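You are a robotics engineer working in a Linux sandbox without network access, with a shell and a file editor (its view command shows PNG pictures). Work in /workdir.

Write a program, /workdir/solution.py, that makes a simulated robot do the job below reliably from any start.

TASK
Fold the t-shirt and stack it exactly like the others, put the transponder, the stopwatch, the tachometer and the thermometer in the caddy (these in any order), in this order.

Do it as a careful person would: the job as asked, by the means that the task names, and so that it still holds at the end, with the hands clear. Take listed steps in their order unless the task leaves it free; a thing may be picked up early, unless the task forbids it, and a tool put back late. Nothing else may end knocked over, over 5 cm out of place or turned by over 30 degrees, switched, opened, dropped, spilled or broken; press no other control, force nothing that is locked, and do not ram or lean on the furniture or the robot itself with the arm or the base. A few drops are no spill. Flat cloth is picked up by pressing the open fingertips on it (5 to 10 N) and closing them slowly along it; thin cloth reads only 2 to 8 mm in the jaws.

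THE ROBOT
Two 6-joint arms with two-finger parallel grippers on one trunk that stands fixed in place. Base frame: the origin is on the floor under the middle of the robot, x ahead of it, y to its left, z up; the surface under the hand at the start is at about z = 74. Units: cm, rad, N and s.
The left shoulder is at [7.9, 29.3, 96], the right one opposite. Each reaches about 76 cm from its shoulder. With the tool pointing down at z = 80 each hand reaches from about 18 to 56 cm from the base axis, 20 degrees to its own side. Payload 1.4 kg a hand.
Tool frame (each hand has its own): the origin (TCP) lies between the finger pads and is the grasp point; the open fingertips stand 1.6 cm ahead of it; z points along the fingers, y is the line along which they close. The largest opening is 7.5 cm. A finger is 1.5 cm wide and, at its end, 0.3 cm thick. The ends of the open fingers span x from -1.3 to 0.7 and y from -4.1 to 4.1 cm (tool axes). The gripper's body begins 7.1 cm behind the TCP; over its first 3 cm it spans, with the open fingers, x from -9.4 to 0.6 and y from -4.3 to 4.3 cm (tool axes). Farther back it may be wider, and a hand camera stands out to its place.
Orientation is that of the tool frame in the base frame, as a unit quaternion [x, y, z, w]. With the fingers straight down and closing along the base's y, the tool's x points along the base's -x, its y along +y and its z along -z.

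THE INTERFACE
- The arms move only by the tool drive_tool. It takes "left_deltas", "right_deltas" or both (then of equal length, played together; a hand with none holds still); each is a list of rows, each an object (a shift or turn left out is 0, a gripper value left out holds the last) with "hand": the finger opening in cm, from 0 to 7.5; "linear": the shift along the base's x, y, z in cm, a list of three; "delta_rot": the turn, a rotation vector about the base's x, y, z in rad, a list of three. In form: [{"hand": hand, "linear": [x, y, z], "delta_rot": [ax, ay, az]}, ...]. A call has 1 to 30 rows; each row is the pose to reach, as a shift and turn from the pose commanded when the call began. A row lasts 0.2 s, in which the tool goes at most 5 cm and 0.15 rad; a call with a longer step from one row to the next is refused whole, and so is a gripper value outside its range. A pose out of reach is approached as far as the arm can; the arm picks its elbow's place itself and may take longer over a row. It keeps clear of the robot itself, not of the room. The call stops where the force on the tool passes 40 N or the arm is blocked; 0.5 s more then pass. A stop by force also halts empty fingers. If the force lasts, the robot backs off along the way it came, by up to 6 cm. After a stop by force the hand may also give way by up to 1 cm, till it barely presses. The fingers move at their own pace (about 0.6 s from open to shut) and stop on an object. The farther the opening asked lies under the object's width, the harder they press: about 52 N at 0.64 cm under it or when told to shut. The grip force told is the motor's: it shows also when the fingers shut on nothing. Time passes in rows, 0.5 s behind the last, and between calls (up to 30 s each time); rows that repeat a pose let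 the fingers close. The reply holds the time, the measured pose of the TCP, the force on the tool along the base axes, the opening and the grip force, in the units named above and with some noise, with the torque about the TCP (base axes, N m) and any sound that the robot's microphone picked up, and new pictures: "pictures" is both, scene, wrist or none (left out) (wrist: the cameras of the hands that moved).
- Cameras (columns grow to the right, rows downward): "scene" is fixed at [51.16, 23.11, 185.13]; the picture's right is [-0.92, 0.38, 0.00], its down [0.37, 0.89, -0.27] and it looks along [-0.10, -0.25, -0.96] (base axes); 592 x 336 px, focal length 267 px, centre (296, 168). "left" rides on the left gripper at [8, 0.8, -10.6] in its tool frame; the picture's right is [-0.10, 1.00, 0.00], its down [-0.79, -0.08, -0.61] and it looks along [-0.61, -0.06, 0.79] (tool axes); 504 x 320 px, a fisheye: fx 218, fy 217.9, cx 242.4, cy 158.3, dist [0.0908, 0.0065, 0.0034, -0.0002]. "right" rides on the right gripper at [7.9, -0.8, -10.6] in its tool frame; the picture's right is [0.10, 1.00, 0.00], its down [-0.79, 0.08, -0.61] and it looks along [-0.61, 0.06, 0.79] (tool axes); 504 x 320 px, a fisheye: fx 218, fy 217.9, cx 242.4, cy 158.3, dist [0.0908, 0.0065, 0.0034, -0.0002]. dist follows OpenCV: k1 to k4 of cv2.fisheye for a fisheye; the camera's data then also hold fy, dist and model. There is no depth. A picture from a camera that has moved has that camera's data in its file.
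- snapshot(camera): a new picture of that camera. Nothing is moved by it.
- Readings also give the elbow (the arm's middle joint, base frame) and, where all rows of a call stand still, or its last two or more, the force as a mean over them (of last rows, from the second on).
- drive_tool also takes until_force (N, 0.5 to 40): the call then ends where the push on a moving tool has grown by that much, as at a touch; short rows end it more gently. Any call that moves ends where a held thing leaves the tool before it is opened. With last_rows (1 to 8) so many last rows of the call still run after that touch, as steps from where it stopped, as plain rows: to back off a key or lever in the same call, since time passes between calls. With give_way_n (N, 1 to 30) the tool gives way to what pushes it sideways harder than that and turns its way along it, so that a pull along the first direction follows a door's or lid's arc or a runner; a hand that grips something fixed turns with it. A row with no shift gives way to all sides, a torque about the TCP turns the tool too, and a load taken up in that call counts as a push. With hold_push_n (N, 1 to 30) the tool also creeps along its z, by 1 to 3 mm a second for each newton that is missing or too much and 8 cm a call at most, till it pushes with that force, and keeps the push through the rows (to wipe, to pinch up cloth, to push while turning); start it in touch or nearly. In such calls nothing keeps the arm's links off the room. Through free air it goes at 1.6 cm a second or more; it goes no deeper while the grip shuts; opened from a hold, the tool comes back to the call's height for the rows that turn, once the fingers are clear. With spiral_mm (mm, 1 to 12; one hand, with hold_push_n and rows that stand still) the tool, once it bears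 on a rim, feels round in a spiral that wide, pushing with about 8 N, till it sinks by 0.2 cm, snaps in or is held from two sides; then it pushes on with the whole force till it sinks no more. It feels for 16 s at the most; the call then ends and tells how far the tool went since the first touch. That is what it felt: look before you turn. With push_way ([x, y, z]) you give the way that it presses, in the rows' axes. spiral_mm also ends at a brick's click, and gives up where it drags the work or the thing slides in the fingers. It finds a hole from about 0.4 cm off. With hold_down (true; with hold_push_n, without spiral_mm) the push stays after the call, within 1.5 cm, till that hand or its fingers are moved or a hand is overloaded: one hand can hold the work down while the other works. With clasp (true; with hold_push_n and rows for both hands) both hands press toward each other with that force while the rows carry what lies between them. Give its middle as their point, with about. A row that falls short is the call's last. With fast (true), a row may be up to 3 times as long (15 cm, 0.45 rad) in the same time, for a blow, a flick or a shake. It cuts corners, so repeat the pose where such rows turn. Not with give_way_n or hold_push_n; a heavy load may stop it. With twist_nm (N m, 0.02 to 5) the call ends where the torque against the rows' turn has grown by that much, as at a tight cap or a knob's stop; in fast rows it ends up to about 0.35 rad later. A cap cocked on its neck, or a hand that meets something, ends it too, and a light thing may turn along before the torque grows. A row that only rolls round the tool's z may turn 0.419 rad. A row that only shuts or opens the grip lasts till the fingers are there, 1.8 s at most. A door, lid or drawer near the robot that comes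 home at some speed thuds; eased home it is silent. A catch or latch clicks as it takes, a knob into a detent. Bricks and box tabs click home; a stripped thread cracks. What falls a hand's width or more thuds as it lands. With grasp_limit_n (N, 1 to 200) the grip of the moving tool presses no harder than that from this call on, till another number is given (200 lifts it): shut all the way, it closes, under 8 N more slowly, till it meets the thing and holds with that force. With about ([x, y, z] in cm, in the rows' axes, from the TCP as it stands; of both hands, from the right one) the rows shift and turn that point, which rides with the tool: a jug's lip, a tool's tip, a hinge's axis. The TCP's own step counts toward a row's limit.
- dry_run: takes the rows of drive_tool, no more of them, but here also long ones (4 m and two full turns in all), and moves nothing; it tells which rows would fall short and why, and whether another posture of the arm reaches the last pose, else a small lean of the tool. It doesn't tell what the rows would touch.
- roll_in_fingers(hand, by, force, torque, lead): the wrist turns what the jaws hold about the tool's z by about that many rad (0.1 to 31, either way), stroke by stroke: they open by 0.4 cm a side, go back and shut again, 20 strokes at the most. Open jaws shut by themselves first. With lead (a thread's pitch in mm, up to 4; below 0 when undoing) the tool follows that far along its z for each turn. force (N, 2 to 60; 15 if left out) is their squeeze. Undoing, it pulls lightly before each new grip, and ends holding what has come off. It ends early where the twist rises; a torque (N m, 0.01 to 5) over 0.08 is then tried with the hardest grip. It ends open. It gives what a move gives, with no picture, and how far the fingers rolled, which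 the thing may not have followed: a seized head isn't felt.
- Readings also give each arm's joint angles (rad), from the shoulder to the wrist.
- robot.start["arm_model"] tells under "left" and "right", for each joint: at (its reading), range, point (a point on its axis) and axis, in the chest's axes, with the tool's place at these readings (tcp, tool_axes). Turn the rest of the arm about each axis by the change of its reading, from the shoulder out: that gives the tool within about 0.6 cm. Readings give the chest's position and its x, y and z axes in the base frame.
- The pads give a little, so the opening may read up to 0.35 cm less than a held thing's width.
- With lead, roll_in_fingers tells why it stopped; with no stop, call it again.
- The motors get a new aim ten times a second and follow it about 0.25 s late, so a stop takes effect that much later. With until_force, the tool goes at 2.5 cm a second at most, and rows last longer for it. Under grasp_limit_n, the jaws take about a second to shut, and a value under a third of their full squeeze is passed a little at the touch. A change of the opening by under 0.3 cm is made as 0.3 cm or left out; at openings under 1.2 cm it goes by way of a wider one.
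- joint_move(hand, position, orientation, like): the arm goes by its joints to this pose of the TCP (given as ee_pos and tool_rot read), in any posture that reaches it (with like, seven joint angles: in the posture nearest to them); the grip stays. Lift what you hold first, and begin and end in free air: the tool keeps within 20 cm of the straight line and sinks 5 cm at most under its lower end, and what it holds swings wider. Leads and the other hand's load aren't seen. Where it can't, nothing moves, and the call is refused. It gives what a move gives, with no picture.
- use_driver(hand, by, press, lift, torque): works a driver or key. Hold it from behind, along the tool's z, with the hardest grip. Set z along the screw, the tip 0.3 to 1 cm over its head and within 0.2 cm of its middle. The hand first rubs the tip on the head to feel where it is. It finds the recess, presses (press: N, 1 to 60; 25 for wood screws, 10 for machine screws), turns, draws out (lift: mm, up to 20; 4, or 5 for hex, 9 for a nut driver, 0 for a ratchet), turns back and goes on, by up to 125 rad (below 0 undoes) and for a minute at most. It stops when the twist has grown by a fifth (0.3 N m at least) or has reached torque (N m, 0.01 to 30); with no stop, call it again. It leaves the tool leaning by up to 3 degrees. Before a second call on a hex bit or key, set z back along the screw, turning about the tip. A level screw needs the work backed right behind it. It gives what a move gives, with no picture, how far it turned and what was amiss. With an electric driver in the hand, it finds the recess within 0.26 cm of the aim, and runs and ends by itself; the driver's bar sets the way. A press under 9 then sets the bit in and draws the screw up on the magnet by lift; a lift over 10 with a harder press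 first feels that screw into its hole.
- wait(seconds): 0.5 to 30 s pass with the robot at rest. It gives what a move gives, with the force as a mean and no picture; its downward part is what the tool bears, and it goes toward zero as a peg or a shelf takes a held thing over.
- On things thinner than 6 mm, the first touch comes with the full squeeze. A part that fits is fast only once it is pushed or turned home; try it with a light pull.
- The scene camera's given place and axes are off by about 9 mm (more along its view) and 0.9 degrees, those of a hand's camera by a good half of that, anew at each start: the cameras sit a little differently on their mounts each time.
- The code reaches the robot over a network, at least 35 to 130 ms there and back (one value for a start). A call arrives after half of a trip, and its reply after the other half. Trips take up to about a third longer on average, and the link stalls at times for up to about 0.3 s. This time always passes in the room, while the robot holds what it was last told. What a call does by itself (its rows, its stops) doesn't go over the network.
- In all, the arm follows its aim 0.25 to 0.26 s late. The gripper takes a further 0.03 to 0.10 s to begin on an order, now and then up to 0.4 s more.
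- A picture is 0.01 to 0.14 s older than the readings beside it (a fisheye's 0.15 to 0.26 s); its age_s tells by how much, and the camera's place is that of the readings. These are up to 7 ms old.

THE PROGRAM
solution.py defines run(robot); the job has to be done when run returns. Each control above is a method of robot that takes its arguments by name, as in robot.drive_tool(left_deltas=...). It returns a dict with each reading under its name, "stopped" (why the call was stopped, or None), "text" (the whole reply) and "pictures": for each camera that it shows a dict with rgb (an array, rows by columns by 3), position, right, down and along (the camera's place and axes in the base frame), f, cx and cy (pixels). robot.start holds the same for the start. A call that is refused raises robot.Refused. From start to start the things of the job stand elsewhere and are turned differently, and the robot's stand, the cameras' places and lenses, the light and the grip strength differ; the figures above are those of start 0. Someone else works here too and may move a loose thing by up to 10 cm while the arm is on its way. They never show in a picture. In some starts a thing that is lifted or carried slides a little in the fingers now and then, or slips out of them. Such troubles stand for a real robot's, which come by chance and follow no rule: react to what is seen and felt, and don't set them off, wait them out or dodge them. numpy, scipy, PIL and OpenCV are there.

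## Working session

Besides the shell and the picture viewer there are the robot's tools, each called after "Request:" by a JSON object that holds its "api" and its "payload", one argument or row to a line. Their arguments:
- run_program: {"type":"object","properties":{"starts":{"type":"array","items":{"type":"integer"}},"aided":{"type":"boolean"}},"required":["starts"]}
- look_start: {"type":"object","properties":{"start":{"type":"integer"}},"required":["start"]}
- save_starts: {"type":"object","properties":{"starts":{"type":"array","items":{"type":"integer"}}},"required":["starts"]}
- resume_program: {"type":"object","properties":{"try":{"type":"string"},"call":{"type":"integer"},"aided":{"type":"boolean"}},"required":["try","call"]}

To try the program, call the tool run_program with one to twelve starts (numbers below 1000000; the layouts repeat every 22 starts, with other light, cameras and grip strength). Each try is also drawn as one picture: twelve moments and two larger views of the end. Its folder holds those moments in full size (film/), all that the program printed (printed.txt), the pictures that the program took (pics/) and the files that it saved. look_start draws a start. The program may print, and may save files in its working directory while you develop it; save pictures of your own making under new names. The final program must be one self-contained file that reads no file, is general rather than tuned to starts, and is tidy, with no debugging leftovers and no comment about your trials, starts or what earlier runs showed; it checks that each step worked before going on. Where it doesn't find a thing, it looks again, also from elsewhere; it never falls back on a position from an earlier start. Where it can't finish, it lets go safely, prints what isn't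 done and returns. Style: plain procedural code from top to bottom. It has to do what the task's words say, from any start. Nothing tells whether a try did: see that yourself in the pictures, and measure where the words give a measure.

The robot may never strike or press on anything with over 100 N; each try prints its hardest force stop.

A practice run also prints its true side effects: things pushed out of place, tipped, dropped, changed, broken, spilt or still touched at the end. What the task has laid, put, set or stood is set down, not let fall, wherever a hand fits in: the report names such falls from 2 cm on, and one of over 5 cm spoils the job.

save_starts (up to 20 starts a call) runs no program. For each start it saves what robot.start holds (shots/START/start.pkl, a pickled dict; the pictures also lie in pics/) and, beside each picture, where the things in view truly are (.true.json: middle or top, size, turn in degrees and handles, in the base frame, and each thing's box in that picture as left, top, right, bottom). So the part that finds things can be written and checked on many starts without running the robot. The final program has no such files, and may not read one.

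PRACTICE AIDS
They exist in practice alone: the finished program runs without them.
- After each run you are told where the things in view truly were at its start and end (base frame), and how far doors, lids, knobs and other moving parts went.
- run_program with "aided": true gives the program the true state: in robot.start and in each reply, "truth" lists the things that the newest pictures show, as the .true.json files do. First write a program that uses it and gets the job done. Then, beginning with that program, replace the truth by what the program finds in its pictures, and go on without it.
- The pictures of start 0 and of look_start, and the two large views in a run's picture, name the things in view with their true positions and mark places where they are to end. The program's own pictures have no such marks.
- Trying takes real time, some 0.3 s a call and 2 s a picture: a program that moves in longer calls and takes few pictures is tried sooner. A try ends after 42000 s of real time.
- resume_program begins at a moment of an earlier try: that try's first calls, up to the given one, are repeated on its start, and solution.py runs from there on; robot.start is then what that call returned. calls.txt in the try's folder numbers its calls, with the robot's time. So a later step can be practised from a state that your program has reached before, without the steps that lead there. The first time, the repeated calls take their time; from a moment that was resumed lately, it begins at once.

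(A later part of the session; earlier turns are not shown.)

```bash
cd /workdir && sed -n 930,1330p solution.py
```

```text
    """The point a bite inside the cloth's free edge where that is nearest to target, and the way inward there."""
    outline = outline_of(mask)
    crowding = np.maximum(2.2 - table_gaps(rig, outline), 0) + np.maximum(NEAREST_X - 1.5 - outline[:, 0], 0)
    point = outline[(np.linalg.norm(outline - target[:2], axis=1) + 9 * crowding).argmin()]
    way = unit(PLAN[mask & (np.linalg.norm(PLAN - point, axis=2) < 5)].mean(0) - point)
    return clear_spot(rig, point + kind["bite"] * way, angle_of(way) if inward is None else inward, kind)


def clear_spot(rig, point, inward, kind):
    """The spot with its way inward turned till the outer finger comes down clear of other things."""
    point, angles = at_height(point, TOUCH_LEVEL), inward + 0.2 * np.arange(-7, 8)
    outer = np.array([point - kind["gap"] * level(angle) for angle in angles])
    crowding = np.maximum(2.2 - table_gaps(rig, outer), 0) + np.maximum(NEAREST_X - 3 - outer[:, 0], 0)
    return point, angles[(np.abs(angles - inward) + 2 * crowding).argmin()]


def held(point, yaw, travel=0.0, lead=0.0):
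    """A wish for fingertips at the point, with the hand leaning ahead of them along the direction of travel."""
    return np.asarray(point, float), tool_axes(yaw, lead, travel + np.pi)


def plan_pinch(rig, spots, kind, turns=None, square=1.0):
    """Axes for pinching each hand's spot that leave its wrist room for the turn to come, and their cost."""
    def wishes(side):
        (point, inward), spin = spots[side], turns[side] if turns else 0
        for roll in wrapped(inward + np.array([0.5, -0.5]) * np.pi - bearing(side, point)):
            wish = held(point - 1.5 * (kind["dip"] > 0) * level(inward), roll + bearing(side, point), inward,
                        -kind["dip"] / kind["gap"])
            yield wish, (max(abs(roll) - 1.7, 0) ** 2 + 0.5 * max(abs(roll + spin) - 1.7, 0) ** 2 + 0.03 * roll ** 2
                         + failed_before(rig, (point, wish[1])))

    best = (None, np.inf)
    choices = sorted(itertools.product(*map(wishes, spots)), key=lambda choice: sum(c[1] for c in choice))
    for lean, choice in itertools.product((0, 0.8), choices):
        strain, wished = sum(c[1] for c in choice), {s: c[0] for s, c in zip(spots, choice)}
        if strain + 0.15 + lean < best[1]:
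            seeds = {s: (point, leaned(s, point, axes, lean)[0]) for s, (point, axes) in wished.items()}
            poses, cost = arranged(rig, wished, seeds, even=7, square=square)
            best = min(best, ({s: poses[s][1] for s in spots}, strain + cost), key=lambda plan: plan[1])
    return best


def holding(rig):
    return [s for s in SIDES if s in rig["shut on cloth"] and opening(rig, s) > CLOTH_IN_JAWS]


def let_go(rig, ways, gap=3.5):
    """Opens the fingers, strokes the edge that they held along each hand's way, and takes them up."""
    rig["shut on cloth"] -= set(ways)
    ends = {}
    for s, way in ways.items():
        tip = true_tip(rig, s)
        end = np.maximum(tip + way + 2 * UP, [min(tip[0], NEAREST_X), -np.inf, 0])
        ends[s] = end + max(3.5 - box_gaps(things_on_table(rig), [end])[0], 0) * UP
    path = [{s: (ends[s], rig["aim"][s][1]) for s in ways},
            {s: (np.maximum(ends[s] + 8 * UP, [NEAREST_X + 1, -np.inf, 0]), rig["aim"][s][1]) for s in ways}]
    drive(rig, stage(hands=dict.fromkeys(ways, gap)), *way_through(rig, path, (2.2, 4.5)))


def pinch(rig, spots, plan, kind):
    """Presses one fingertip on each spot and draws the other toward it from outside. True if all hands hold cloth."""
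    def at(height, width, force=0.0):
        poses = {}
        for s in sides:
            (point, inward), closing = spots[s], plan[s][:, 1] * np.sign(plan[s][:, 1] @ level(spots[s][1]))
            point = (point + (deeper * level(inward) - closing * [1, 1, 0] * width / 2) * (kind["dip"] > 0)
                     + (height + abs(closing[2]) * width / 2) * UP)
            poses[s] = aimed(rig, s, tip_pose(point, plan[s]), force)
        return poses, {s: width for s in sides}

    sides, gap, deeper = list(spots), kind["gap"], 0
    approach = free_way(rig, *at(11, gap))
    for deeper in (0, 1.3):
        force = kind["force"] + 1.5 * deeper
        closing = [stage(*at(0, width, force)) for width in np.linspace(gap, 0, int(gap / kind["pace"]) + 1)[1:]]
        shut = stage(hands=dict.fromkeys(sides, 0))
        if not (drive(rig, *approach, stage(*at(3, gap), step=2.1), stage(*at(0, gap), step=1.1),
                      stage(*at(0, gap, force), step=2))
                and all(true_tip(rig, s)[2] < spots[s][0][2] + 2.3 + kind["dip"] / 2 for s in sides)
                and (drive(rig, *closing, shut) or drive(rig, closing[-1], shut))):
            break
        rig["shut on cloth"] |= set(sides)
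        sides, approach = [s for s in spots if s not in holding(rig)], []
        if not sides:
            return True
    rig["failed grips"] += [(spots[s][0], plan[s]) for s in sides]
    let_go(rig, {s: -3 * level(spots[s][1]) for s in spots})
    return False


def put_down(rig):
    """After a slip or a stop: lowers into the free space whatever the hands still hold up, and lets go."""
    sides = [s for s in holding(rig) if true_tip(rig, s)[2] > TABLE + 12]
    if len(sides) == 1:
        let_go(rig, {OTHER[sides[0]]: 0})
        drive(rig, stage({OTHER[sides[0]]: parked(rig, OTHER[sides[0]])}))
    if sides:
        across = {s: rig["middle"] + 10 * SIGN[s] * (len(sides) - 1) for s in sides}
        glide(rig, [{s: held([x, across[s], z], bearing(s, [x, across[s]])) for s in sides}
                    for x, z in ((52, max(true_tip(rig, sides[0])[2], TABLE + 30)), (32, TABLE + 5))], 4.8)
    let_go(rig, dict.fromkeys(sides or SIDES, 0))


# ---------------------------------------------------------------- spreading the shirt

HANG_Z = 135.0
CHEST_X = 43.0
# Where the flat shirt is gripped, an outside point nearest to that place, and the middle of the rim that shows it.
GRIPS = {"hem corner": [(13.9, 2.0), (21.0, -5.0), HEM_CORNER], "hem fold": [(7.2, 2.8), (7.2, -1.0), HEM_CORNER],
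         "sleeve": [(21.0, 36.2), (25.0, 42.5), CUFF_TOP], "shoulder": [(17.0, 38.8), (19.5, 43.0), (3, 45)],
         "yoke": [(11.3, 41.5), (13.4, 46.3), (3, 45)], "shoulder fold": [(7.5, 43.1), (9.0, 47.2), (3, 45)]}


def watch_pose(rig, side):
    return pose_at(side, [33, rig["middle"] + 23 * SIGN[side], 98], -0.7 * SIGN[side], 0.9)


def hanging_length(picture, top):
    """How far the cloth in a hand's picture hangs down below the point top."""
    mask = morph(colour_mask(cv2.blur(balanced(picture), (3, 3)), "cloth"), cv2.MORPH_OPEN, 1)
    eye, forward, lengths = picture["position"], unit((top - picture["position"]) * [1, 1, 0]), [25]
    for patch in patches(mask, 60):
        d = rays(picture, pixels_of(patch))
        points = eye + d * ((top - eye) @ forward / np.maximum(d @ forward, 0.01))[:, None]
        if np.median(np.linalg.norm(points[:, :2] - top[:2], axis=1)) < 11:
            lengths.append(top[2] - points[:, 2].min())
    return min(max(lengths), 54)


def corners_of(rig, mask):
    """Places where the cloth's edge juts out, and how sharply; far ones count more, as they hung free when laid."""
    outline, corners = outline_of(mask), []
    fullness = cv2.filter2D(mask.astype(np.float32), -1, disc(5 / CELL) / disc(5 / CELL).sum())
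    score = (0.004 * np.minimum(outline[:, 0], 62) - np.maximum(value_at(fullness, outline), 0.25)
             + 0.01 * np.minimum(np.linalg.norm(outline - PLAN[mask].mean(0), axis=1), 14)
             - 0.1 * np.maximum(4 - table_gaps(rig, outline), 0))
    for point, _ in rig["failed grips"][-6:]:
        score[np.linalg.norm(outline - point[:2], axis=1) < 6] -= 0.15
    for _ in range(6):
        corners.append((outline[score.argmax()], score.max()))
        score[np.linalg.norm(outline - corners[-1][0], axis=1) < 7] -= 1
    return corners


def pick_up_corner(rig, mask, passed_over):
    """One hand takes a corner of the heap, but none of so many best ones. Gives that hand, or None."""
    for corner, _ in corners_of(rig, mask)[passed_over:]:
        spot = edge_spot(rig, mask, corner, HEAP)
        plans = {s: plan_pinch(rig, {s: spot}, HEAP) for s in SIDES}
        side = min(SIDES, key=lambda s: plans[s][1])
        if plans[side][1] < 2:
            break
    return side if pinch(rig, {side: spot}, plans[side][0], HEAP) else None


def take_far_end(rig, holder):
    """The holder hangs the shirt up and trails its end over the table, where the other hand takes it.

    Gives the length of cloth between the hands, or None."""
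    taker = OTHER[holder]
    top, away = np.array([47, rig["middle"] + 7 * SIGN[taker], HANG_Z]), np.array([0, SIGN[holder], 0])
    rising = at_height((rig["aim"][holder][0] * 2 + top) / 3, max(rig["aim"][holder][0][2], TABLE + 26))
    drive(rig, stage({holder: pose_at(holder, rising), taker: parked(rig, taker)}),
          stage({holder: pose_at(holder, top), taker: watch_pose(rig, taker)}, {taker: 7}, hold=2))
    if holding(rig) != [holder]:
        return None
    length = hanging_length(take_picture(rig, taker), fingertip(measured(rig, holder)))
    end = at_height(top + 30 * away, TABLE + max(length - 19, 8))
    drive(rig, stage({holder: pose_at(holder, at_height(top + away, TABLE + length + 2))}),
          stage({holder: pose_at(holder, end, -0.8 * SIGN[holder])}, step=4))
    mask = shirt_mask(rig, take_picture(rig, "scene"))[0]
    if mask is None or holding(rig) != [holder]:
        return None
    spots = {taker: edge_spot(rig, mask, end - 200 * away, HEAP)}
    return length - 2.5 if pinch(rig, spots, plan_pinch(rig, spots, HEAP)[0], HEAP) else None


def trailing(drop):
    """How a hand trails so much hanging cloth onto the table: rows of way still to go, height, lean ahead and pace."""
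    top = min(drop + 15, 53)
    return np.array([(drop + 13, top, 0, 3), (drop + 10, top - 4, 0, 3.5), (drop + 4.5, drop + 1, 0, 4.4),
                     (drop / 2 + 0.5, drop / 2, 0.2, 4.4), (5, 5.5, 0.45, 4), (0, 2.2, 0.6, 2)])


def doubling(turning):
    """Likewise for a shirt held by a fold line: its low side is trailed so far back, and its middle laid over that."""
    return np.array([(turning - 31, 38.3, 0, 2.5), (turning - 27, 34.3, 0, 2), (turning - 12, 20.3, 0, 3.3),
                     (turning - 2, 16.5, 0, 3), (turning, 15.8, 0, 0.8), (13.5, 14.4, 0.1, 3), (7.5, 4.8, 0.3, 3.3),
                     (0, 2.5, 0.4, 1.8)])


def lay_out(ends, profiles, travel, yaws, final_yaws):
    """The path on which the hands follow their profiles, till the fingertips are at their ends."""
    path = [{} for _ in profiles["left"]]
    for s in SIDES:
        for i, (back, height, lead, _) in enumerate(profiles[s]):
            point = at_height(ends[s], TABLE + height) - back * level(travel)
            point[0] = np.clip(point[0], NEAREST_X, 73.5 - 1.5 * i)
            path[i][s] = held(point, yaws[s] if height > 6 else final_yaws[s], travel, lead)
    return path


def open_up(rig, holder):
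    """From a hold in one hand: takes the shirt by two ends that have hung lowest, pulls it open and lays it down."""
    for enough in (np.inf, 43, 0):
        span = take_far_end(rig, holder)
        if span is None:
            return put_down(rig)
        taker = OTHER[holder]
        lifted = {taker: held([47, rig["middle"] + (span - 25) * SIGN[taker], TABLE + 32], -SIGN[taker]),
                  holder: held([47, rig["middle"] + 21 * SIGN[holder], TABLE + 32], -SIGN[holder])}
        if span > enough:
            break
        glide(rig, [lifted], 4.8)
        let_go(rig, {holder: [0, 6 * SIGN[holder], 0]})
        holder = taker
    yaws = {s: -1.2 * SIGN[s] for s in SIDES}
    paths = [lay_out({s: [27, rig["middle"] + SIGN[s] * width / 2] for s in SIDES}, dict.fromkeys(SIDES, trailing(24)),
                     np.pi, yaws, yaws) for width in (span, min(span, 43))]
    if glide(rig, [lifted] + paths[0][1:4] + paths[1][4:], 4.4):
        return let_go(rig, dict.fromkeys(SIDES, 5 * level(np.pi)))
    return put_down(rig)


def awkwardness(rig, frame):
    """How badly a flat shirt lies with its collar to the left: askew, too near or far, or with no room to grip it."""
    fingers = placed(frame, [(-7.2, -2.4), (7.2, -2.4), (-9.3, 48), (9.3, 48), (17.6, -1.7)])
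    crowding = np.append(np.maximum(2 - table_gaps(rig, placed(frame, SHIRT_RIM[0][::4])), 0) / 2,
                         np.maximum(3.2 - table_gaps(rig, fingers), 0))
    return (crowding ** 2).sum() + 40 * frame[2] ** 2 + 0.1 * (placed(frame, [0, 36])[0] - CHEST_X) ** 2


def best_place(rig):
    """The frame in which the flat shirt lies best."""
    frames = [np.append([CHEST_X + x, rig["middle"] + y] - placed([0, 0, angle], [0, 36]) * [1, 0.62], angle)
              for x in (0, 2, 4) for y in sorted(np.arange(-6, 6.1, 0.5), key=abs) for angle in 0.06 * np.arange(-4, 5)]
    return min(frames, key=lambda frame: awkwardness(rig, frame))


def choose_lay(rig, lays, most):
    """The lay that costs least, the arms' strain included, with its twist and the axes for its pinch; or None."""
    best = {"cost": most}
    for lay in sorted(lays, key=lambda lay: lay["cost"])[:11]:
        spots, ends = lay["spots"], lay["ends"]
        twist = wrapped(angle_of(ends["left"] - ends["right"]) - angle_of(spots["left"][0] - spots["right"][0]))
        crossing = sum(max(-SIGN[s] * bearing(s, spots[s][0]) - 1.15, 0) for s in SIDES)
        stretch = sum(max(np.hypot(*(spots[s][0] - ARM_BASE[s])[:2]) - 65, 0) for s in SIDES)
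        cost = lay["cost"] + 0.1 * twist ** 2 + 20 * max(abs(twist) - 2.1, 0) + 4 * crossing + 0.5 * min(stretch, 4)
        if cost < best["cost"]:
            plan, strain = plan_pinch(rig, spots, SHEET, dict.fromkeys(SIDES, twist))
            if strain < 3.5 and cost + 0.6 * strain < best["cost"]:
                best = dict(lay, cost=cost + 0.6 * strain, twist=twist, plan=plan)
    return best if "plan" in best else None


def lay_anew(rig, lay):
    """Hangs up the shirt that is pinched at the lay's two spots, and lays it down. True if it was held to the end."""
    spots, plan, twist, travel = lay["spots"], lay["plan"], lay["twist"], lay["travel"]
    folds, line = lay["name"] == "fold", angle_of(lay["ends"]["left"] - lay["ends"]["right"])
    skew = {s: 0 if folds else (yaw_of(plan[s]) + twist - travel) % np.pi - np.pi / 2 for s in SIDES}
    yaws = {s: yaw_of(plan[s]) + twist - skew[s] for s in SIDES}
    final_yaws = {s: yaws[s] + skew[s] * (1 - 2 * lay["over"]) for s in SIDES}
    path = lay_out(lay["ends"], lay["profiles"], travel, yaws, final_yaws)
    for wishes, s in itertools.product(path if folds else [], SIDES):
        wishes[s] = wishes[s][0], turn(0.7 * SIGN[s] * level(line + np.pi / 2)) @ wishes[s][1]
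    start, top = (np.mean([points[s][0] for s in SIDES], 0) for points in (spots, path[0]))
    lift = []
    for share, height in ((0.02, 0.15), (0.3, 0.5), (0.75, 0.95)):
        arms = {s: (1 - height) * turn(share * twist * UP) @ (spots[s][0] - start)
                + height * turn((share - 1) * twist * UP) @ (path[0][s][0] - top) for s in SIDES}
        lift.append({s: held(start + [share, share, height] * (top - start) + arms[s],
                             yaw_of(plan[s]) + share * (twist - skew[s])) for s in SIDES})
    if not glide(rig, lift + path, (4, 4.8, 4.8, *lay["profiles"]["left"][:, 3])):
        put_down(rig)
        return False
    let_go(rig, {s: 3 * SIGN[s] * level(line) if folds else 5.5 * level(travel) for s in SIDES})
    return True


def grip_on(rig, mask, frame, name, side):
    """A grip on one side of the shirt: its spot, its place on the flat shirt, and the doubt that it lies cleanly."""
    place, target, centre = np.array(GRIPS[name]) * [side, 1]
    local, misfit = fit_stretch(mask, centre, 10.5, frame)
    local = local if misfit < 0.24 else frame
    spot = edge_spot(rig, mask, placed(local, target), SHEET)
    off = seen_from(local, spot[0]) - place
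    return {"spot": spot, "place": place + np.clip(off, -5, 5), "frame": local,
            "doubt": min(10 * max(misfit - 0.14, 0) + 0.3 * max(np.linalg.norm(off) - 1.5, 0), 4)}


def lay_by(name, cost, grips, goal, mirror, travel, profile):
    """A lay that brings the left and the right hand's grips, pulled taut, to their places in the goal frame."""
    places = [grip["place"] * [mirror, 1] for grip in grips]
    ends, apart = placed(goal, places), np.linalg.norm(grips[0]["spot"][0] - grips[1]["spot"][0])
    length = np.linalg.norm(ends[0] - ends[1])
    span = max(np.clip(apart + 3, length - 3.7, length + 0.3), apart) + 3.3 * (name == "fold")
    return {"name": name, "cost": cost, "travel": travel, "over": mirror < 0, "angle": goal[2],
            "spots": {s: grip["spot"] for s, grip in zip(SIDES, grips)},
            "ends": {s: ends.mean(0) + SIGN[s] * span / 2 * unit(ends[0] - ends[1]) for s in SIDES},
            "profiles": {s: profile(abs(u), v) for s, (u, v) in zip(SIDES, places)}}


def shortfall(a, b):
    """How much nearer two grips lie to each other than on the flat shirt, beyond what a wrinkle explains."""
    return max(np.linalg.norm(a["place"] - b["place"]) - np.linalg.norm(a["spot"][0] - b["spot"][0]) - 3, 0)


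def fold_lay(rig, mask, frame, grips, print_middle):
    """The lay that takes the flat shirt by its far fold line, and tucks both sides under."""
    ends, goal, outline = [grips["shoulder fold", 1], grips["hem fold", 1]], rig["place"], outline_of(mask)
    far_side = outline[np.all(seen_from(frame, outline) * [1, -1] > [10, -35], axis=1)]
    front_shifted = 16 - np.linalg.norm(far_side - print_middle, axis=1).min(initial=16)
    astray = sum(abs(grips[name, 1]["place"][0] - GRIPS[name][0][0]) for name in ("shoulder fold", "hem fold"))
    cost = (0.5 + 1.2 * (ends[0]["doubt"] + ends[1]["doubt"]) + 0.8 * shortfall(*ends) + max(astray - 0.8, 0)
            + 0.3 * (grips["hem corner", -1]["doubt"] + grips["shoulder fold", -1]["doubt"])
            + 0.1 * grips["sleeve", 1]["doubt"] + max(1450 - area_of(mask), 0) / 60 + 1.5 * front_shifted)
    return lay_by("fold", cost, ends, goal, 1, goal[2], lambda u, v: doubling(23 + 0.075 * v))


def side_lay(rig, cost, ends, side):
    """The lay that takes the shirt by both ends of this side, and trails it toward the robot, collar to the left."""
    return lay_by("side", cost, ends, rig["place"], -side, rig["place"][2] + np.pi, lambda u, v: trailing(16.5 + u))


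def lays_by_shape(rig, mask, white, frame, score, done):
    """The ways to lay a shirt whose shape is known; each costs about the number of lays that it leaves to do."""
    grips = {(name, side): grip_on(rig, mask, frame, name, side) for name in GRIPS for side in (1, -1)}
    neck_doubt, lays = min(grips["shoulder fold", side]["doubt"] for side in (1, -1)), []
    collar_near, collar_far = np.array([[66, rig["middle"] + 2, np.pi / 2], [24, rig["middle"] - 2, -np.pi / 2]])
    printed = white & (np.linalg.norm(PLAN - placed(frame, PRINT_MIDDLE), axis=2) < 10)
    face_up, far_shoulder = area_of(printed) > 8, placed(grips["shoulder fold", 1]["frame"], [15, 37])
    if face_up and np.cos(frame[2] - rig["place"][2]) > 0.7 and value_at(mask, far_shoulder):
        lays.append(fold_lay(rig, mask, frame, grips, hull_centre(PLAN[printed])))
    for side in (1, -1):
        upper = "shoulder" if grips["shoulder", side]["doubt"] < 1 else "sleeve"
        ends = [grips[upper, side], grips["hem corner", side]]
        cost = (3 - (face_up == (side < 0)) + 0.1 * ends[0]["doubt"] + min(0.5 * ends[1]["doubt"] ** 2, 2)
                + 0.1 * shortfall(*ends) + 0.35 * neck_doubt + (side < 0) * face_up * min(neck_doubt, 1))
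        lays.append(side_lay(rig, cost, ends, side))
        for name, extra, weight in (("yoke", 0, 0.9), ("sleeve", 0.7, 0.3)):
            ends = [grips[name, side], grips[name, -side]]
            cost = 4.2 - (face_up == (side > 0)) + extra + weight * (ends[0]["doubt"] + ends[1]["doubt"])
            lays.append(lay_by("top", cost, ends, collar_near, side, np.pi, lambda u, v: trailing(v)))
        ends = [grips["hem corner", side], grips["hem corner", -side]]
        cost = (4.4 - (face_up == (side < 0)) + 0.4 * (ends[0]["doubt"] + ends[1]["doubt"]) + 0.2 * shortfall(*ends)
                - np.clip(neck_doubt - 0.8, 0, 1.3))
        if np.sin(frame[2]) > -0.7:
            lays.append(lay_by("hem", cost, ends, collar_far, -side, np.pi, lambda u, v: trailing(45 - v)))
    # Laid by a diagonal, the shirt shows one sleeve far off, and the hem corner below that is its near end.
    outline, side = outline_of(mask), max((1, -1), key=lambda side: grips["sleeve", side]["spot"][0][0])
    from_neck = np.linalg.norm(outline - placed(frame, NECK), axis=1)
    if np.sin(frame[2]) < -0.5 and grips["hem corner", side]["doubt"] > 3 and neck_doubt < 1 and from_neck.max() > 33:
        tail = {"spot": edge_spot(rig, mask, outline[from_neck.argmax()], SHEET),
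                "place": np.array(GRIPS["hem corner"][0]) * [side, 1]}
        lays.append(side_lay(rig, 1.5, [grips["sleeve", side], tail], side))
    # Each lay by a side shifts the shirt's front against its back; hanging it by the shoulders undoes that.
    shifts = (done[-1] == "side") * done[-2:].count("side")
    twisted = (done[-1] in ("side", "guess")) * np.clip(8 * (0.8 - score), 0, 1.5)
    for lay in lays:
        repeats = done[-7:].count(lay["name"])
        lay["cost"] += {"side": 0.25 * max(repeats - 2, 0) + 1.2 * shifts, "top": 0.4 * repeats - twisted,
                        "hem": 0.8 * repeats + 0.5 * twisted, "fold": 0}[lay["name"]]
    return [lay for lay in lays if lay["over"] or lay["name"] != done[-1]]


def lays_by_corners(rig, mask):
    """The ways to lay the half open shirt by two corners that may be the ends of one of its sides."""
    lays = []
    for (a, sharp_a), (b, sharp_b) in itertools.combinations(corners_of(rig, mask), 2):
        spots = dict(zip(SIDES, (edge_spot(rig, mask, point, SHEET) for point in sorted((a, b), key=lambda p: -p[1]))))
        span = np.linalg.norm(spots["left"][0] - spots["right"][0])
        if 24 < span < 42:
            lays.append({"name": "guess", "cost": -1 - 10 * (sharp_a + sharp_b) + 0.08 * abs(span - 34), "spots": spots,
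                         "ends": {s: np.array([26, rig["middle"] + SIGN[s] * span / 2]) for s in SIDES},
                         "profiles": dict.fromkeys(SIDES, trailing(34)), "travel": np.pi, "over": False, "angle": None})
    return lays


# ---------------------------------------------------------------- folding and stacking the shirt

STACKINGS, LAYS = 8, 80
BANDS = np.arange(5, 42, 6)
CREASE = 23.5
PILE_EDGES = np.array([12.2, 10.75])
# The way of the fingertips' middle over the pile, and where the top shirt's print is to lie then.
ONTO_PILE = [(12, -0.8, 28), (13, -0.8, 24), (7.6, -0.7, 20.5), (-2.1, -0.4, 10), (-7.2, -0.2, 5.5), (-9.1, -0.1, 2.8)]
PRINT_ON_PILE, PRINT_LEVEL, PRINT_SKEW = np.array([0.0, -2.8, 0.0]), PILE_TOP + 2.8, 0.058


def leniency(rig):
    """The factor on all tolerances, which grows as the lays are used up."""
    return 1.1 + ((LAYS - rig["lays left"]) / 55) ** 3


def print_frame(points):
    """The middle of the shirt's print and its slant, from its points in a frame that is about upright."""
    m = cv2.moments(cv2.convexHull(np.asarray(points, np.float32)))
    return np.append(hull_centre(points), np.arctan2(2 * m["mu11"], m["mu20"] - m["mu02"]) / 2 - PRINT_SKEW)


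def edges_of(mask, frame):
```

```bash
cd /workdir && sed -n 1330,1790p solution.py
```

```text
def edges_of(mask, frame):
    """Where the cloth ends to the near and the far side of the frame's middle line, from the hem to the shoulders."""
    u, v = seen_from(frame, outline_of(mask)).T
    return np.array([[side * np.max(side * u[np.abs(v - band) < 2], initial=0) for band in BANDS] for side in (-1, 1)])


def read_strip(rig, mask, white):
    """The frame of the shirt with its sides folded under, its print's slant, and whether it is fit to be stacked."""
    local, misfit = fit_stretch(mask, NECK, 8, rig["place"])
    slope, foot = np.polyfit(BANDS, edges_of(mask, rig["place"]).mean(0), 1)
    frame = np.append(placed(rig["place"], [foot, 0]), rig["place"][2] - np.arctan(slope))
    off = seen_from(frame, placed(local, NECK)) - NECK
    frame[:2] = placed(frame, [0, off[1]])
    if area_of(white) < 46:
        return frame, 0.0, False
    (u, v), halves = seen_from(frame, outline_of(mask)).T, np.abs(edges_of(mask, frame))
    astray, _, slant = print_frame(seen_from(frame, PLAN[patches(white)[0]]))
    return frame, slant, (abs(off[0]) < 1.7 and np.abs(u).max() < 12.5 and halves.min() > 7
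                          and v.min() < 2 and np.percentile(v, 8) < 3 and 8.7 < halves[:, 3:].mean() < 11.3
                          and max(misfit / 0.24, abs(astray) / 1.25, abs(slant - 0.06) / 0.115) < leniency(rig))


def next_lay(rig, mask, white, done, angle):
    """The lay that brings the shirt on best, or None if it has to be opened from one corner."""
    frame, score = match_shirt(mask, angle)
    area, lay, in_vain = area_of(mask), None, done[::-1].index("open")
    most = 9 if in_vain < 6 else 7.8 - 0.7 * in_vain
    if (area > 1280 or area > 950 and (score > 0.58 or angle is not None)
            or area > 650 and fit_stretch(mask, NECK, 12)[1] < NECK_SEEN):
        lay = choose_lay(rig, lays_by_shape(rig, mask, white, frame, score, done), most)
    if not lay and area > 650 and done[-1] != "guess" and in_vain < 6:
        lay = choose_lay(rig, lays_by_corners(rig, mask), most)
    return lay


def fold_sides(rig):
    """Spreads the shirt, and lays it face up with its sides folded under. Gives that strip's mask, frame, slant."""
    done, angle = ["open"], None
    while rig["lays left"]:
        rig["lays left"] -= 1
        mask, white = look_at_shirt(rig, 1.2 if done[-1] == "fold" else 0.5)
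        if done[-1] == "fold":
            strip, slant, neat = read_strip(rig, mask, white)
            if neat:
                return mask, strip, slant
        lay = None if done[-1] == "fold" else next_lay(rig, mask, white, done, angle)
        if lay and pinch(rig, lay["spots"], lay["plan"], SHEET):
            name, angle = (lay["name"], lay["angle"]) if lay_anew(rig, lay) else ("open", None)
            done.append(name)
        elif not lay and (holder := pick_up_corner(rig, mask, done[1:][-5:].count("open") % 3)):
            open_up(rig, holder)
            done, angle = done + ["open"], None
    raise GivenUp("the shirt could not be spread and folded")


def pinch_middle(rig, mask, frame, slant):
    """Pinches up a ridge across the strip at both its edges; the right hand goes first and leans aside for the left."""
    spots = {s: (at_height(placed(frame, [u, CREASE + slant * u]), TOUCH_LEVEL), frame[2] + np.pi / 2)
             for s, u in zip(SIDES, edges_of(mask, frame)[:, 3] + [LAYERS["bite"], -LAYERS["bite"]])}
    poses = {s: arranged(rig, {s: (spots[s][0], tool_axes(frame[2], 0.45 * (s == "left")))}, even=7, square=2)[0][s]
             for s in SIDES}
    aside = arranged(dict(rig, aim=poses), {"right": (spots["right"][0] + 2 * UP, poses["right"][1])}, caution=0.5)[0]
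    plan = {s: poses[s][1] for s in SIDES}
    return (pinch(rig, {"right": spots["right"]}, plan, LAYERS)
            and drive(rig, stage({"right": aimed(rig, "right", aside["right"])}))
            and pinch(rig, {"left": spots["left"]}, plan, LAYERS))


def stack_strip(rig, mask, frame, slant):
    """Lifts the strip at its middle, so that it hangs in two, and trails it onto the pile. True if it did."""
    def both(middle, z, share):
        return {s: (at_height(placed([*middle, frame[2] + share * twist], [-SIGN[s] * span / 2, 0]), z),
                    tool_axes(frame[2] + share * twist, 0.1 + 0.25 * SIGN[s])) for s in SIDES}

    pile = np.array(rig["boxes"]["pile"])
    twist = wrapped(pile[2] - np.pi / 2 - frame[2])
    if pinch_middle(rig, mask, frame, slant):
        tips = np.array([true_tip(rig, s)[:2] for s in SIDES])
        span, above, beside = np.linalg.norm(tips[0] - tips[1]) + 1.0, tips.mean(0), placed(pile, [10, 14])
        carry = [both(above, TABLE + 10, 0.05), both(above, TABLE + 27, 0.15), both(above, PILE_TOP + 28, 0.35),
                 both((above + beside) / 2, PILE_TOP + 30, 0.65), both(beside, PILE_TOP + 30, 0.95)]
        lay = [both(np.maximum(placed(pile, place), [NEAREST_X, -np.inf]), PILE_TOP + height, 1)
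               for *place, height in ONTO_PILE]
        if (drive(rig, *way_through(rig, carry + lay[:1], (2.5, 3.5, 3, 3.5, 3.5, 2.5)), stage(hold=8))
                and glide(rig, lay[1:], (1.5, 2, 2.5, 2, 1.2))):
            let_go(rig, {s: 4.5 * SIGN[s] * level(pile[2] + np.pi / 2) for s in SIDES}, 2.4)
            return True
    put_down(rig)
    return False


def look_along_edge(rig, side):
    """A picture from above the pile's left (1) or right (-1) edge."""
    pile = np.array(rig["boxes"]["pile"])
    above = within_reach("right", at_height(placed(pile, [-2.5, 0.8 + side * PILE_EDGES[1]]), PILE_TOP + 16),
                         tool_axes(pile[2], -0.25))
    withdraw(rig, {"left": parked(rig, "left"), "right": aimed(rig, "right", above)}, {"right": 7.5})
    return take_picture(rig, "right")


def bulge(rig, picture, way):
    """How far the cloth juts out that way beyond the pile's edge, and how far ahead of the pile's middle it does."""
    pile = np.array(rig["boxes"]["pile"])
    cloth = colour_mask(plan_view(picture, PILE_TOP + 1), "cloth") & covered(placed(pile, CORNERS * (PILE_EDGES + 7)))
    for patch in patches(morph(cloth, cv2.MORPH_OPEN, 2))[:1]:
        outline = seen_from(pile, outline_of(patch))
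        beyond = outline @ way - PILE_EDGES @ np.abs(way)
        return beyond.max(), np.median(outline[beyond > beyond.max() - 0.6, 0])
    return np.inf, 0


def brush_in(rig, side, jut, ahead, depth):
    """Strokes a bulge at the pile's side up and so far in over its edge, with both open fingers."""
    pile = np.array(rig["boxes"]["pile"])
    way = [(jut + 2.2, 9), (jut + 2.2, -1), (1.6, -0.3), (-0.6, 1), (-depth, 1.3), (2, 1.3), (3.5, 9)]
    points = [at_height(placed(pile, [np.clip(ahead, -5, 6), side * (PILE_EDGES[1] + out)]), PILE_TOP + up)
              for out, up in way]
    stages = way_through(rig, [{"right": held(point, pile[2] + side * np.pi / 2)} for point in points],
                         (4.8, 2.5, 1.2, 1, 1, 1.5, 4))
    drive(rig, stage(hands={"right": 5.5 if depth < 1 else 3.5}), *stages[:5])
    drive(rig, *stages[5:])


def square_up(rig):
    """Strokes in what bulges out at the pile's sides. Gives how far the cloth then juts out left, right and behind."""
    for depth in (0.8, 1.7, 2.6, None):
        pictures = {side: look_along_edge(rig, side) for side in (1, -1)}
        bulges = {side: bulge(rig, picture, [0, side]) for side, picture in pictures.items()}
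        sides = [side for side in bulges if 1.3 < bulges[side][0] < 4.5]
        if not (depth and sides):
            break
        for side in sides:
            brush_in(rig, side, *bulges[side], depth)
    return bulges[1][0], bulges[-1][0], np.mean([bulge(rig, picture, [-1, 0])[0] for picture in pictures.values()])


def crease_depth(rig, picture):
    """How much darker than the rest the shadows are that lie between the top shirt's print and its collar."""
    rgb, chest = plan_view(picture, PRINT_LEVEL), placed(np.array(rig["boxes"]["pile"]), CORNERS * [5, 6.5] + [4, 0])
    red = cv2.blur(rgb[..., 0], (3, 3))[covered(chest) & morph(colour_mask(rgb, "cloth"), cv2.MORPH_ERODE, 2)]
    return 1 - np.percentile(red, 5) / np.percentile(red, 70) if len(red) else 1.0


def print_offset(rig, picture):
    """How far the top shirt's print is shifted and turned; where the picture hides it, it is sought from elsewhere."""
    pile = np.array(rig["boxes"]["pile"])
    views = [("scene", parked(rig, "right")), ("right", pose_at("right", at_height(pile, TABLE + 29), 0))]
    while (outline := find_mark(picture, "print", pile)) is None:
        if not views:
            return np.full(3, np.inf)
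        camera, pose = views.pop(0)
        withdraw(rig, {"right": pose})
        picture = take_picture(rig, camera)
    pixels = project(picture, np.insert(outline, 2, TABLE + MARK_HEIGHT["print"], axis=1))
    return print_frame(seen_from(pile[:3] - np.pi / 2 * UP, on_level(picture, pixels, PRINT_LEVEL))) - PRINT_ON_PILE


def lies_neatly(rig):
    """Squares up the top shirt. True if it is then smooth, clear of the robot, and lies like the others."""
    left, right, near = square_up(rig)
    overview(rig)
    picture = take_picture(rig, "scene")
    on_plate = ROBOT_PLATE[0] + ROBOT_PLATE[3] - (rig["boxes"]["pile"][0] - PILE_EDGES[0] - near)
    flaws = [left / 1.5, right / 1.5, (left + right) / 2.6, near / 1.4, bulge(rig, picture, [1, 0])[0] / 1.8,
             on_plate / 1.25, crease_depth(rig, picture) / 0.26, *np.abs(print_offset(rig, picture)) / [2.0, 2.1, 0.125]]
    return max(flaws) < leniency(rig)


def take_off_pile(rig):
    """The right hand lifts the shirt off the pile again, and it is opened on the table. True if it got hold of it."""
    pile = np.array(rig["boxes"]["pile"])
    for place in ([6, -4], [0, 0], [0, 6], [-3, -6], [7, 5]):
        spots = {"right": (at_height(placed(pile, place), PILE_TOP + 0.6), pile[2] + np.pi / 2)}
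        if pinch(rig, spots, plan_pinch(rig, spots, SHEET)[0], SHEET):
            drive(rig, stage({"right": pose_at("right", at_height(placed(pile, [6, 3]), PILE_TOP + 44))}, step=4))
            open_up(rig, "right")
            return True
    return False


def fold_shirt(rig):
    """Folds and stacks the shirt, and begins anew where that has not come out neatly."""
    rig["place"] = best_place(rig)
    for attempt in range(STACKINGS):
        if stack_strip(rig, *fold_sides(rig)):
            if lies_neatly(rig):
                return
            if attempt == STACKINGS - 1 or not take_off_pile(rig):
                break
    raise GivenUp("the shirt is not neatly folded on the pile")


# ---------------------------------------------------------------- the instruments

HALF_SIZE = {"tachometer": (3.2, 1.7), "transponder": (1.7, 1.3), "thermometer": (3.3, 1.4), "stopwatch": (2.6, 2.4)}
SLOTS = {"transponder": (3.6, -4.1), "thermometer": (3.2, 2.0), "stopwatch": (-2.6, -3.9), "tachometer": (-3.2, 3.2)}
CARRY_HEIGHT = 4.6


def behind_arm(rig, picture, point):
    """True if the left arm hides something round this point from the scene camera."""
    balls, way = arm_balls("left", measured(rig, "left")) - picture["position"], unit(point - picture["position"])
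    return "side" not in picture and (np.linalg.norm(np.cross(balls, way), axis=1) - RADII).min() < 2.5


def locate_instruments(rig, picture):
    """Updates the boxes of the instruments that the picture shows whole, and gives their names."""
    outlines = {name: outline for name in SLOTS if (outline := find_mark(picture, name)) is not None
                and not behind_arm(rig, picture, mark_place(name, outline))}
    for name, outline in outlines.items():
        _, _, angle, length, width, top = box_round(outline, TABLE + 2)
        if name == "stopwatch":
            display = morph(covered(outline), cv2.MORPH_ERODE, 3) & ~colour_mask(plan_view(picture, TABLE + 1), name)
            for patch in patches(display, 20)[:1]:
                angle, width, length = box_round(PLAN[patch], top)[2:5]
        rig["boxes"][name] = (*hull_centre(outline), angle + np.pi / 2 * (width > length), *HALF_SIZE[name], top)
    return set(outlines)


def look_at_instruments(rig):
    """Finds the instruments and the caddy from above, or else with the left hand's camera. Gives the names seen."""
    overview(rig)
    picture = take_picture(rig, "scene")
    rig["boxes"]["caddy"] = caddy = find_caddy(picture) or rig["boxes"]["caddy"]
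    seen = locate_instruments(rig, picture)
    over_caddy = [(caddy[0] - 1, -3, 22), (caddy[0] + 3, -1, 27)]
    for x, y, z in over_caddy + [(38, -6, 24), (50, -9, 20), (46, 3, 18), (40, -30, 26)]:
        if len(seen) < len(SLOTS):
            drive(rig, *free_way(rig, {"left": pose_at("left", [x, caddy[1] + y, TABLE + z])}, {"left": 7.5}, 2))
            seen |= locate_instruments(rig, take_picture(rig, "left"))
    return seen


def boxes_beside(rig, name):
    """All that an instrument and the fingers on it have to keep clear of, with the caddy as its four walls."""
    caddy = np.array(rig["boxes"]["caddy"])
    walls = [(*placed(caddy, 7.8 * level(angle)[:2]), caddy[2] + angle, 0.2, 8, CADDY_TOP)
             for angle in np.pi / 2 * np.arange(4)]
    return walls + [(*box[:2], caddy[2], *box[3:]) if other == "stopwatch" else box
                    for other, box in rig["boxes"].items() if other not in (name, "caddy")]


def hand_corners(pose, gap):
    """The two fingertips and the corners of the gripper's body at this opening."""
    half = [(-0.3, gap / 2 + 0.35, 1.6), (0, gap / 2 + 2.7, -6.4), (-8, gap / 2 + 2.7, -6.4), (-9.4, 4.3, -7.1),
            (-9.4, 4.3, -10.1)]
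    return pose[0] + np.array([(x, sign * y, z) for x, y, z in half for sign in (1, -1)]) @ pose[1].T


def plan_grip(rig, name):
    """How to grip an instrument: the fingertips' point, the tool's axes, their tilt aside, and the opening; or None."""
    box, others, best = rig["boxes"][name], boxes_beside(rig, name), (np.inf, None)
    near_end = 0.55 * box[3] * level(box[2]) * np.sign(level(box[2]) @ (ARM_BASE["left"] - at_height(box, TABLE)))
    for tilt, spare, quarter, skew, lean in itertools.product((0, 0.17, -0.17, 0.3, -0.3), (2.6, 1.5), range(4),
                                                              0.18 * np.arange(-4, 5), 0.12 * np.arange(-2, 8)):
        width = 2 * box[4 - quarter % 2]
        gap = min(width / np.cos(skew) + abs(skew) + spare, 7.5)
        cost = ((1 if name == "stopwatch" else 4) * skew ** 2 + 2 * (lean - 0.05) ** 2 - 2 * min(lean, 0)
                + 18 * tilt ** 2 + 0.1 * width + 2 * max(width - 4.8, 0) + 0.6 * (2.6 - spare) + 0.5 * (lean > 0.4))
        axes = tool_axes(box[2] + quarter * np.pi / 2 + skew, lean) @ turn([tilt, 0, 0])
        point = (at_height(box, TOUCH_LEVEL + abs(tilt) * width / 2) + 1.5 * axes[2, 1] * axes[:, 1] * [1, 1, 0]
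                 + near_end * (lean > 0.4 and box[3] > 3 and quarter % 2 == 0))
        pose = tip_pose(point, axes)
        q, margin = joints_for("left", pose[0] - rig["fixes"]["left"][12:], axes)
        if margin > 0.03 and cost < best[0]:
            corners = np.vstack([hand_corners(pose, gap), hand_corners(pose, (gap + width) / 2)[:2],
                                 hand_corners(pose, width)[:2]])
            cost += (0.03 * q[5] ** 2 + 3 * max(EASY_ELBOW - q[2], 0) + 20 * max(0.12 - margin, 0)
                     + failed_before(rig, pose) + 3 * (np.maximum(1.2 - box_gaps(others, corners), 0) ** 2).sum()
                     + 9 * max(0.6 - box_gaps([rig["boxes"]["bound"]], corners).min(), 0)
                     + 2 * (np.maximum(0.8 - room_gaps(others, arm_balls("left", pose)), 0) ** 2).sum())
            best = min(best, (cost, (point, axes, tilt, gap)), key=lambda option: option[0])
    return best[1]


def left_at(rig, point, axes, height=0.0, force=0.0):
    return {"left": aimed(rig, "left", tip_pose(point + height * UP, axes), force)}


def touch_down(rig, point, axes, firmly=False):
    """Lowers the left fingertips onto the point from just above it. False if they meet something else."""
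    point = point + np.clip(point - true_tip(rig, "left"), -1, 1) * [0.6, 0.6, 0]
    return (drive(rig, stage(left_at(rig, point, axes, 0.2), step=0.9),
                  stage(left_at(rig, point, axes, 0, 3.5 if firmly else 2), hold=1))
            and true_tip(rig, "left")[2] < point[2] + (1.5 if firmly else 1))


def open_and_rise(rig, gap):
    point, axes = true_tip(rig, "left"), rig["aim"]["left"][1]
    drive(rig, stage(hands={"left": min(gap, 7.5)}, hold=1), stage(shifted(rig, ["left"], 4.5 * UP), step=1.5),
          stage(left_at(rig, point + max(30 - point[0], 0) * level(0), axes, 14)), grasp_limit_n=200)


def look_closely(rig, name):
    """Finds an instrument with the left hand's camera, else gives None.

    Where a flat view puts it farther than the one before, the hand is lower than reckoned: gives by how much."""
    before, picture = np.array(rig["boxes"][name][:2]), take_picture(rig, "left")
    if name not in locate_instruments(rig, picture):
        return None
    box, eye = rig["boxes"][name], picture["position"]
    slope, off = (box[:2] - eye[:2]) / (eye[2] - TABLE - MARK_HEIGHT[name]), box[:2] - before
    sag = slope @ off * (slope @ slope) / ((slope @ slope) ** 2 + 1) if np.linalg.norm(off) < 3.5 else 0.0
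    rig["boxes"][name] = (*(box[:2] - sag * slope), *box[2:])
    return sag


def take_instrument(rig, name):
    """The left hand looks closely at an instrument, grips it and lifts it. Gives axes that hold it level, or None."""
    for distance in (9, 13, 9):
        plan = plan_grip(rig, name)
        if plan is None:
            return None
        point, axes, _, gap = plan
        above = point - distance * axes[:, 2]
        above[1] -= max(2.5 - box_gaps([rig["boxes"]["bound"]], hand_corners(tip_pose(above, axes), 7.5)).min(), 0)
        drive(rig, *free_way(rig, left_at(rig, above, axes), {"left": 7.5}))
        sag = look_closely(rig, name)
        if sag is not None and np.linalg.norm(point[:2] - rig["boxes"][name][:2]) < 2.5:
            break
    point, axes, tilt, gap = plan_grip(rig, name) or plan
    if sag is None and not failed_before(rig, tip_pose(point, axes)):
        rig["failed grips"].append(tip_pose(point, axes))
        return None
    point, retry = point + (sag or 0) * UP, any(np.linalg.norm(place - point) < 4 for place, _ in rig["failed grips"])
    if (drive(rig, stage(hands={"left": gap}), stage(left_at(rig, point, axes, 4), step=2, hold=1))
            and touch_down(rig, point, axes, retry) and drive(rig, stage(hands={"left": 0}, hold=1), grasp_limit_n=30)
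            and 1.2 < opening(rig, "left") < gap - 0.7
            and drive(rig, stage(left_at(rig, at_height(point, TOUCH_LEVEL), axes, CARRY_HEIGHT), step=1.7))):
        rig["failed grips"] = [grip for grip in rig["failed grips"] if np.linalg.norm(grip[0] - point) > 7]
        return axes @ turn([-tilt, 0, 0])
    rig["failed grips"].append(tip_pose(point, axes))
    open_and_rise(rig, gap)
    return None


def set_down(rig, axes, point, yaw):
    """Carries the instrument low to this point and lowers it there, or just beside it. False if there is no room."""
    start, caddy = at_height(true_tip(rig, "left"), TOUCH_LEVEL), rig["boxes"]["caddy"]
    aside = np.minimum(start, [np.inf, start[1] + box_gaps([rig["boxes"]["bound"]], [start])[0] - 11, np.inf])
    inward = unit(at_height(caddy, point[2]) - point)
    height = CARRY_HEIGHT + 0.7 * (box_gaps([caddy], [start, point]).min() < 0)
    stages = [stage(left_at(rig, place, axes, height), step=2) for place in (start, aside)]
    axes = turn((yaw - yaw_of(axes)) * UP) @ axes
    wall_gap = (box_gaps([rig["boxes"]["bound"]], arm_balls("left", tip_pose(point, axes))) - RADII).min()
    axes = turn(np.clip((2.3 - wall_gap) / 22, 0, 0.12) * level(0)) @ axes
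    if box_gaps([caddy], [point])[0] < 0 < box_gaps([caddy], [start])[0]:
        gate = at_height(placed(np.array(caddy), [CADDY_HALF[0] + 4, 0]), CADDY_TOP + 3.3)
        stages.append(stage(left_at(rig, gate, axes), step=2.5))
    for place in point + np.outer([0, 1, -0.8], inward):
        if (drive(rig, *stages, stage(left_at(rig, place, axes, height), step=2.5, hold=1))
                and touch_down(rig, place, axes) or opening(rig, "left") < 1.2):
            return True
        stages = []
    return False


def set_aside(rig, name, axes):
    """Sets the held instrument down on a free spot, or else where it was."""
    for spot in (free_spot(rig, name)[0], (*rig["boxes"][name][:2], yaw_of(axes))):
        if set_down(rig, axes, at_height(spot, TOUCH_LEVEL), spot[2]):
            break
    open_and_rise(rig, opening(rig, "left") + 2)


def room_round(rig, name, frames):
    """The gaps that an instrument in each of these frames, with the fingers beside it, leaves to all else."""
    (length, width), others = HALF_SIZE[name], boxes_beside(rig, name)
    points = np.vstack([rim(CORNERS * [length + 0.5, width])[0], CORNERS * [0.8, width + 1.2]])
    return np.array([box_gaps(others, np.insert(placed(frame, points), 2, TABLE - 9, axis=1)).min()
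                     for frame in frames])


def free_spot(rig, name):
    """The roomiest place for an instrument within easy reach and out of the shirt's way, and the room round it."""
    frames = np.array([[x, y, bearing("left", (x, y)) / 2] for x in np.arange(rig["boxes"]["caddy"][0] + 12, 63)
                       for y in rig["middle"] + np.arange(31, 56)])
    gaps = np.minimum(room_round(rig, name, frames) - 0.5, box_gaps([rig["boxes"]["bound"]], frames) - 8.5)
    best = np.argmax(np.minimum(gaps, 2.5) - 0.02 * np.linalg.norm(frames[:, :2] - rig["boxes"][name][:2], axis=1)
                     - 0.15 * np.maximum(np.linalg.norm(frames[:, :2] - ARM_BASE["left"][:2], axis=1) - 50, 0))
    return frames[best], gaps[best]


def free_slot(rig, name):
    """The place in the caddy, near the instrument's own, where it lies clear of the walls and the others."""
    caddy, room = np.array(rig["boxes"]["caddy"]), 5.9 - HALF_SIZE[name][1]
    places = np.mgrid[-room:room:25j, -4.8:3.7:0.4].reshape(2, -1).T
    gaps = room_round(rig, name, np.insert(placed(caddy, places), 2, caddy[2] + np.pi / 2, axis=1))
    return placed(caddy, places[np.argmax(np.minimum(gaps, 0.9) - 0.15 * np.linalg.norm(places - SLOTS[name], axis=1))])


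def make_room(rig):
    """Moves aside the instruments that lie where the shirt will be spread."""
    for _ in range(5):
        seen = look_at_instruments(rig)
        edges = {name: placed(np.array(rig["boxes"][name]), CORNERS * HALF_SIZE[name])[:, 1].min() for name in seen}
        names = [name for name in seen if edges[name] < rig["middle"] + 28 and free_spot(rig, name)[1] > 0.5]
        if not names:
            return
        name = min(names, key=edges.get)
        axes = take_instrument(rig, name)
        if axes is not None:
            set_aside(rig, name, axes)


def overhang(rig, name):
    """How far an instrument reaches out over the caddy's floor; below 0 it lies inside."""
    ends = placed(np.array(rig["boxes"][name]), CORNERS * [HALF_SIZE[name][0] + 0.7 * (name == "thermometer"), 0.5])
    return np.abs(seen_from(np.array(rig["boxes"]["caddy"]), ends)).max() - CADDY_HALF[0]


def fill_caddy(rig):
    """Puts the instruments in the caddy; one that is gripped at a slant is first set down nearer and gripped anew."""
    tries, drifts, last = dict.fromkeys(SLOTS, 0), [np.zeros(2)], {}
    while True:
        seen = look_at_instruments(rig)
        drifts += [rig["boxes"][name][:2] - place[:2] for name, place in last.items()
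                   if name in seen and np.linalg.norm(rig["boxes"][name][:2] - place[:2]) < 2.5] * 2
        outside = [name for name in SLOTS if name not in seen or overhang(rig, name) > 0.15 * tries[name] - 0.15]
        names, last = [name for name in outside if name in seen and tries[name] < 10], {}
        if not names:
            break
        name = min(names, key=lambda name: tries[name] - 0.5 * (overhang(rig, name) < 6))
        tries[name] += 1
        axes, caddy = take_instrument(rig, name), np.array(rig["boxes"]["caddy"])
        if axes is None:
            continue
        slot = at_height(free_slot(rig, name) - np.mean(drifts, 0), TOUCH_LEVEL + 0.4)
        if -0.38 < axes[2, 0] < 0.05 and set_down(rig, axes, slot, caddy[2] + np.pi / 2):
            last = {name: true_tip(rig, "left")}
            open_and_rise(rig, opening(rig, "left") + 1.4)
        else:
            set_aside(rig, name, axes)
    if outside:
        raise GivenUp("not in the caddy: " + ", ".join(outside))


# ---------------------------------------------------------------- the job


def run(robot):
    rig = {"robot": robot, "reply": robot.start, "boxes": {"plate": ROBOT_PLATE, "bound": (0, 300, 0, 1, 1, 0)},
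           "shut on cloth": set(), "failed grips": [], "lays left": LAYS,
           "fixes": {"scene": np.zeros(6), "left": np.zeros(15), "right": np.zeros(15)}}
    rig["aim"] = {s: measured(rig, s) for s in SIDES}
    try:
        survey(rig)
    except GivenUp as reason:
        print("Nothing is done:", reason)
        return
    for step in (make_room, fold_shirt, fill_caddy):
        try:
            step(rig)
        except GivenUp as reason:
            print("Not done:", reason)
    overview(rig)
```

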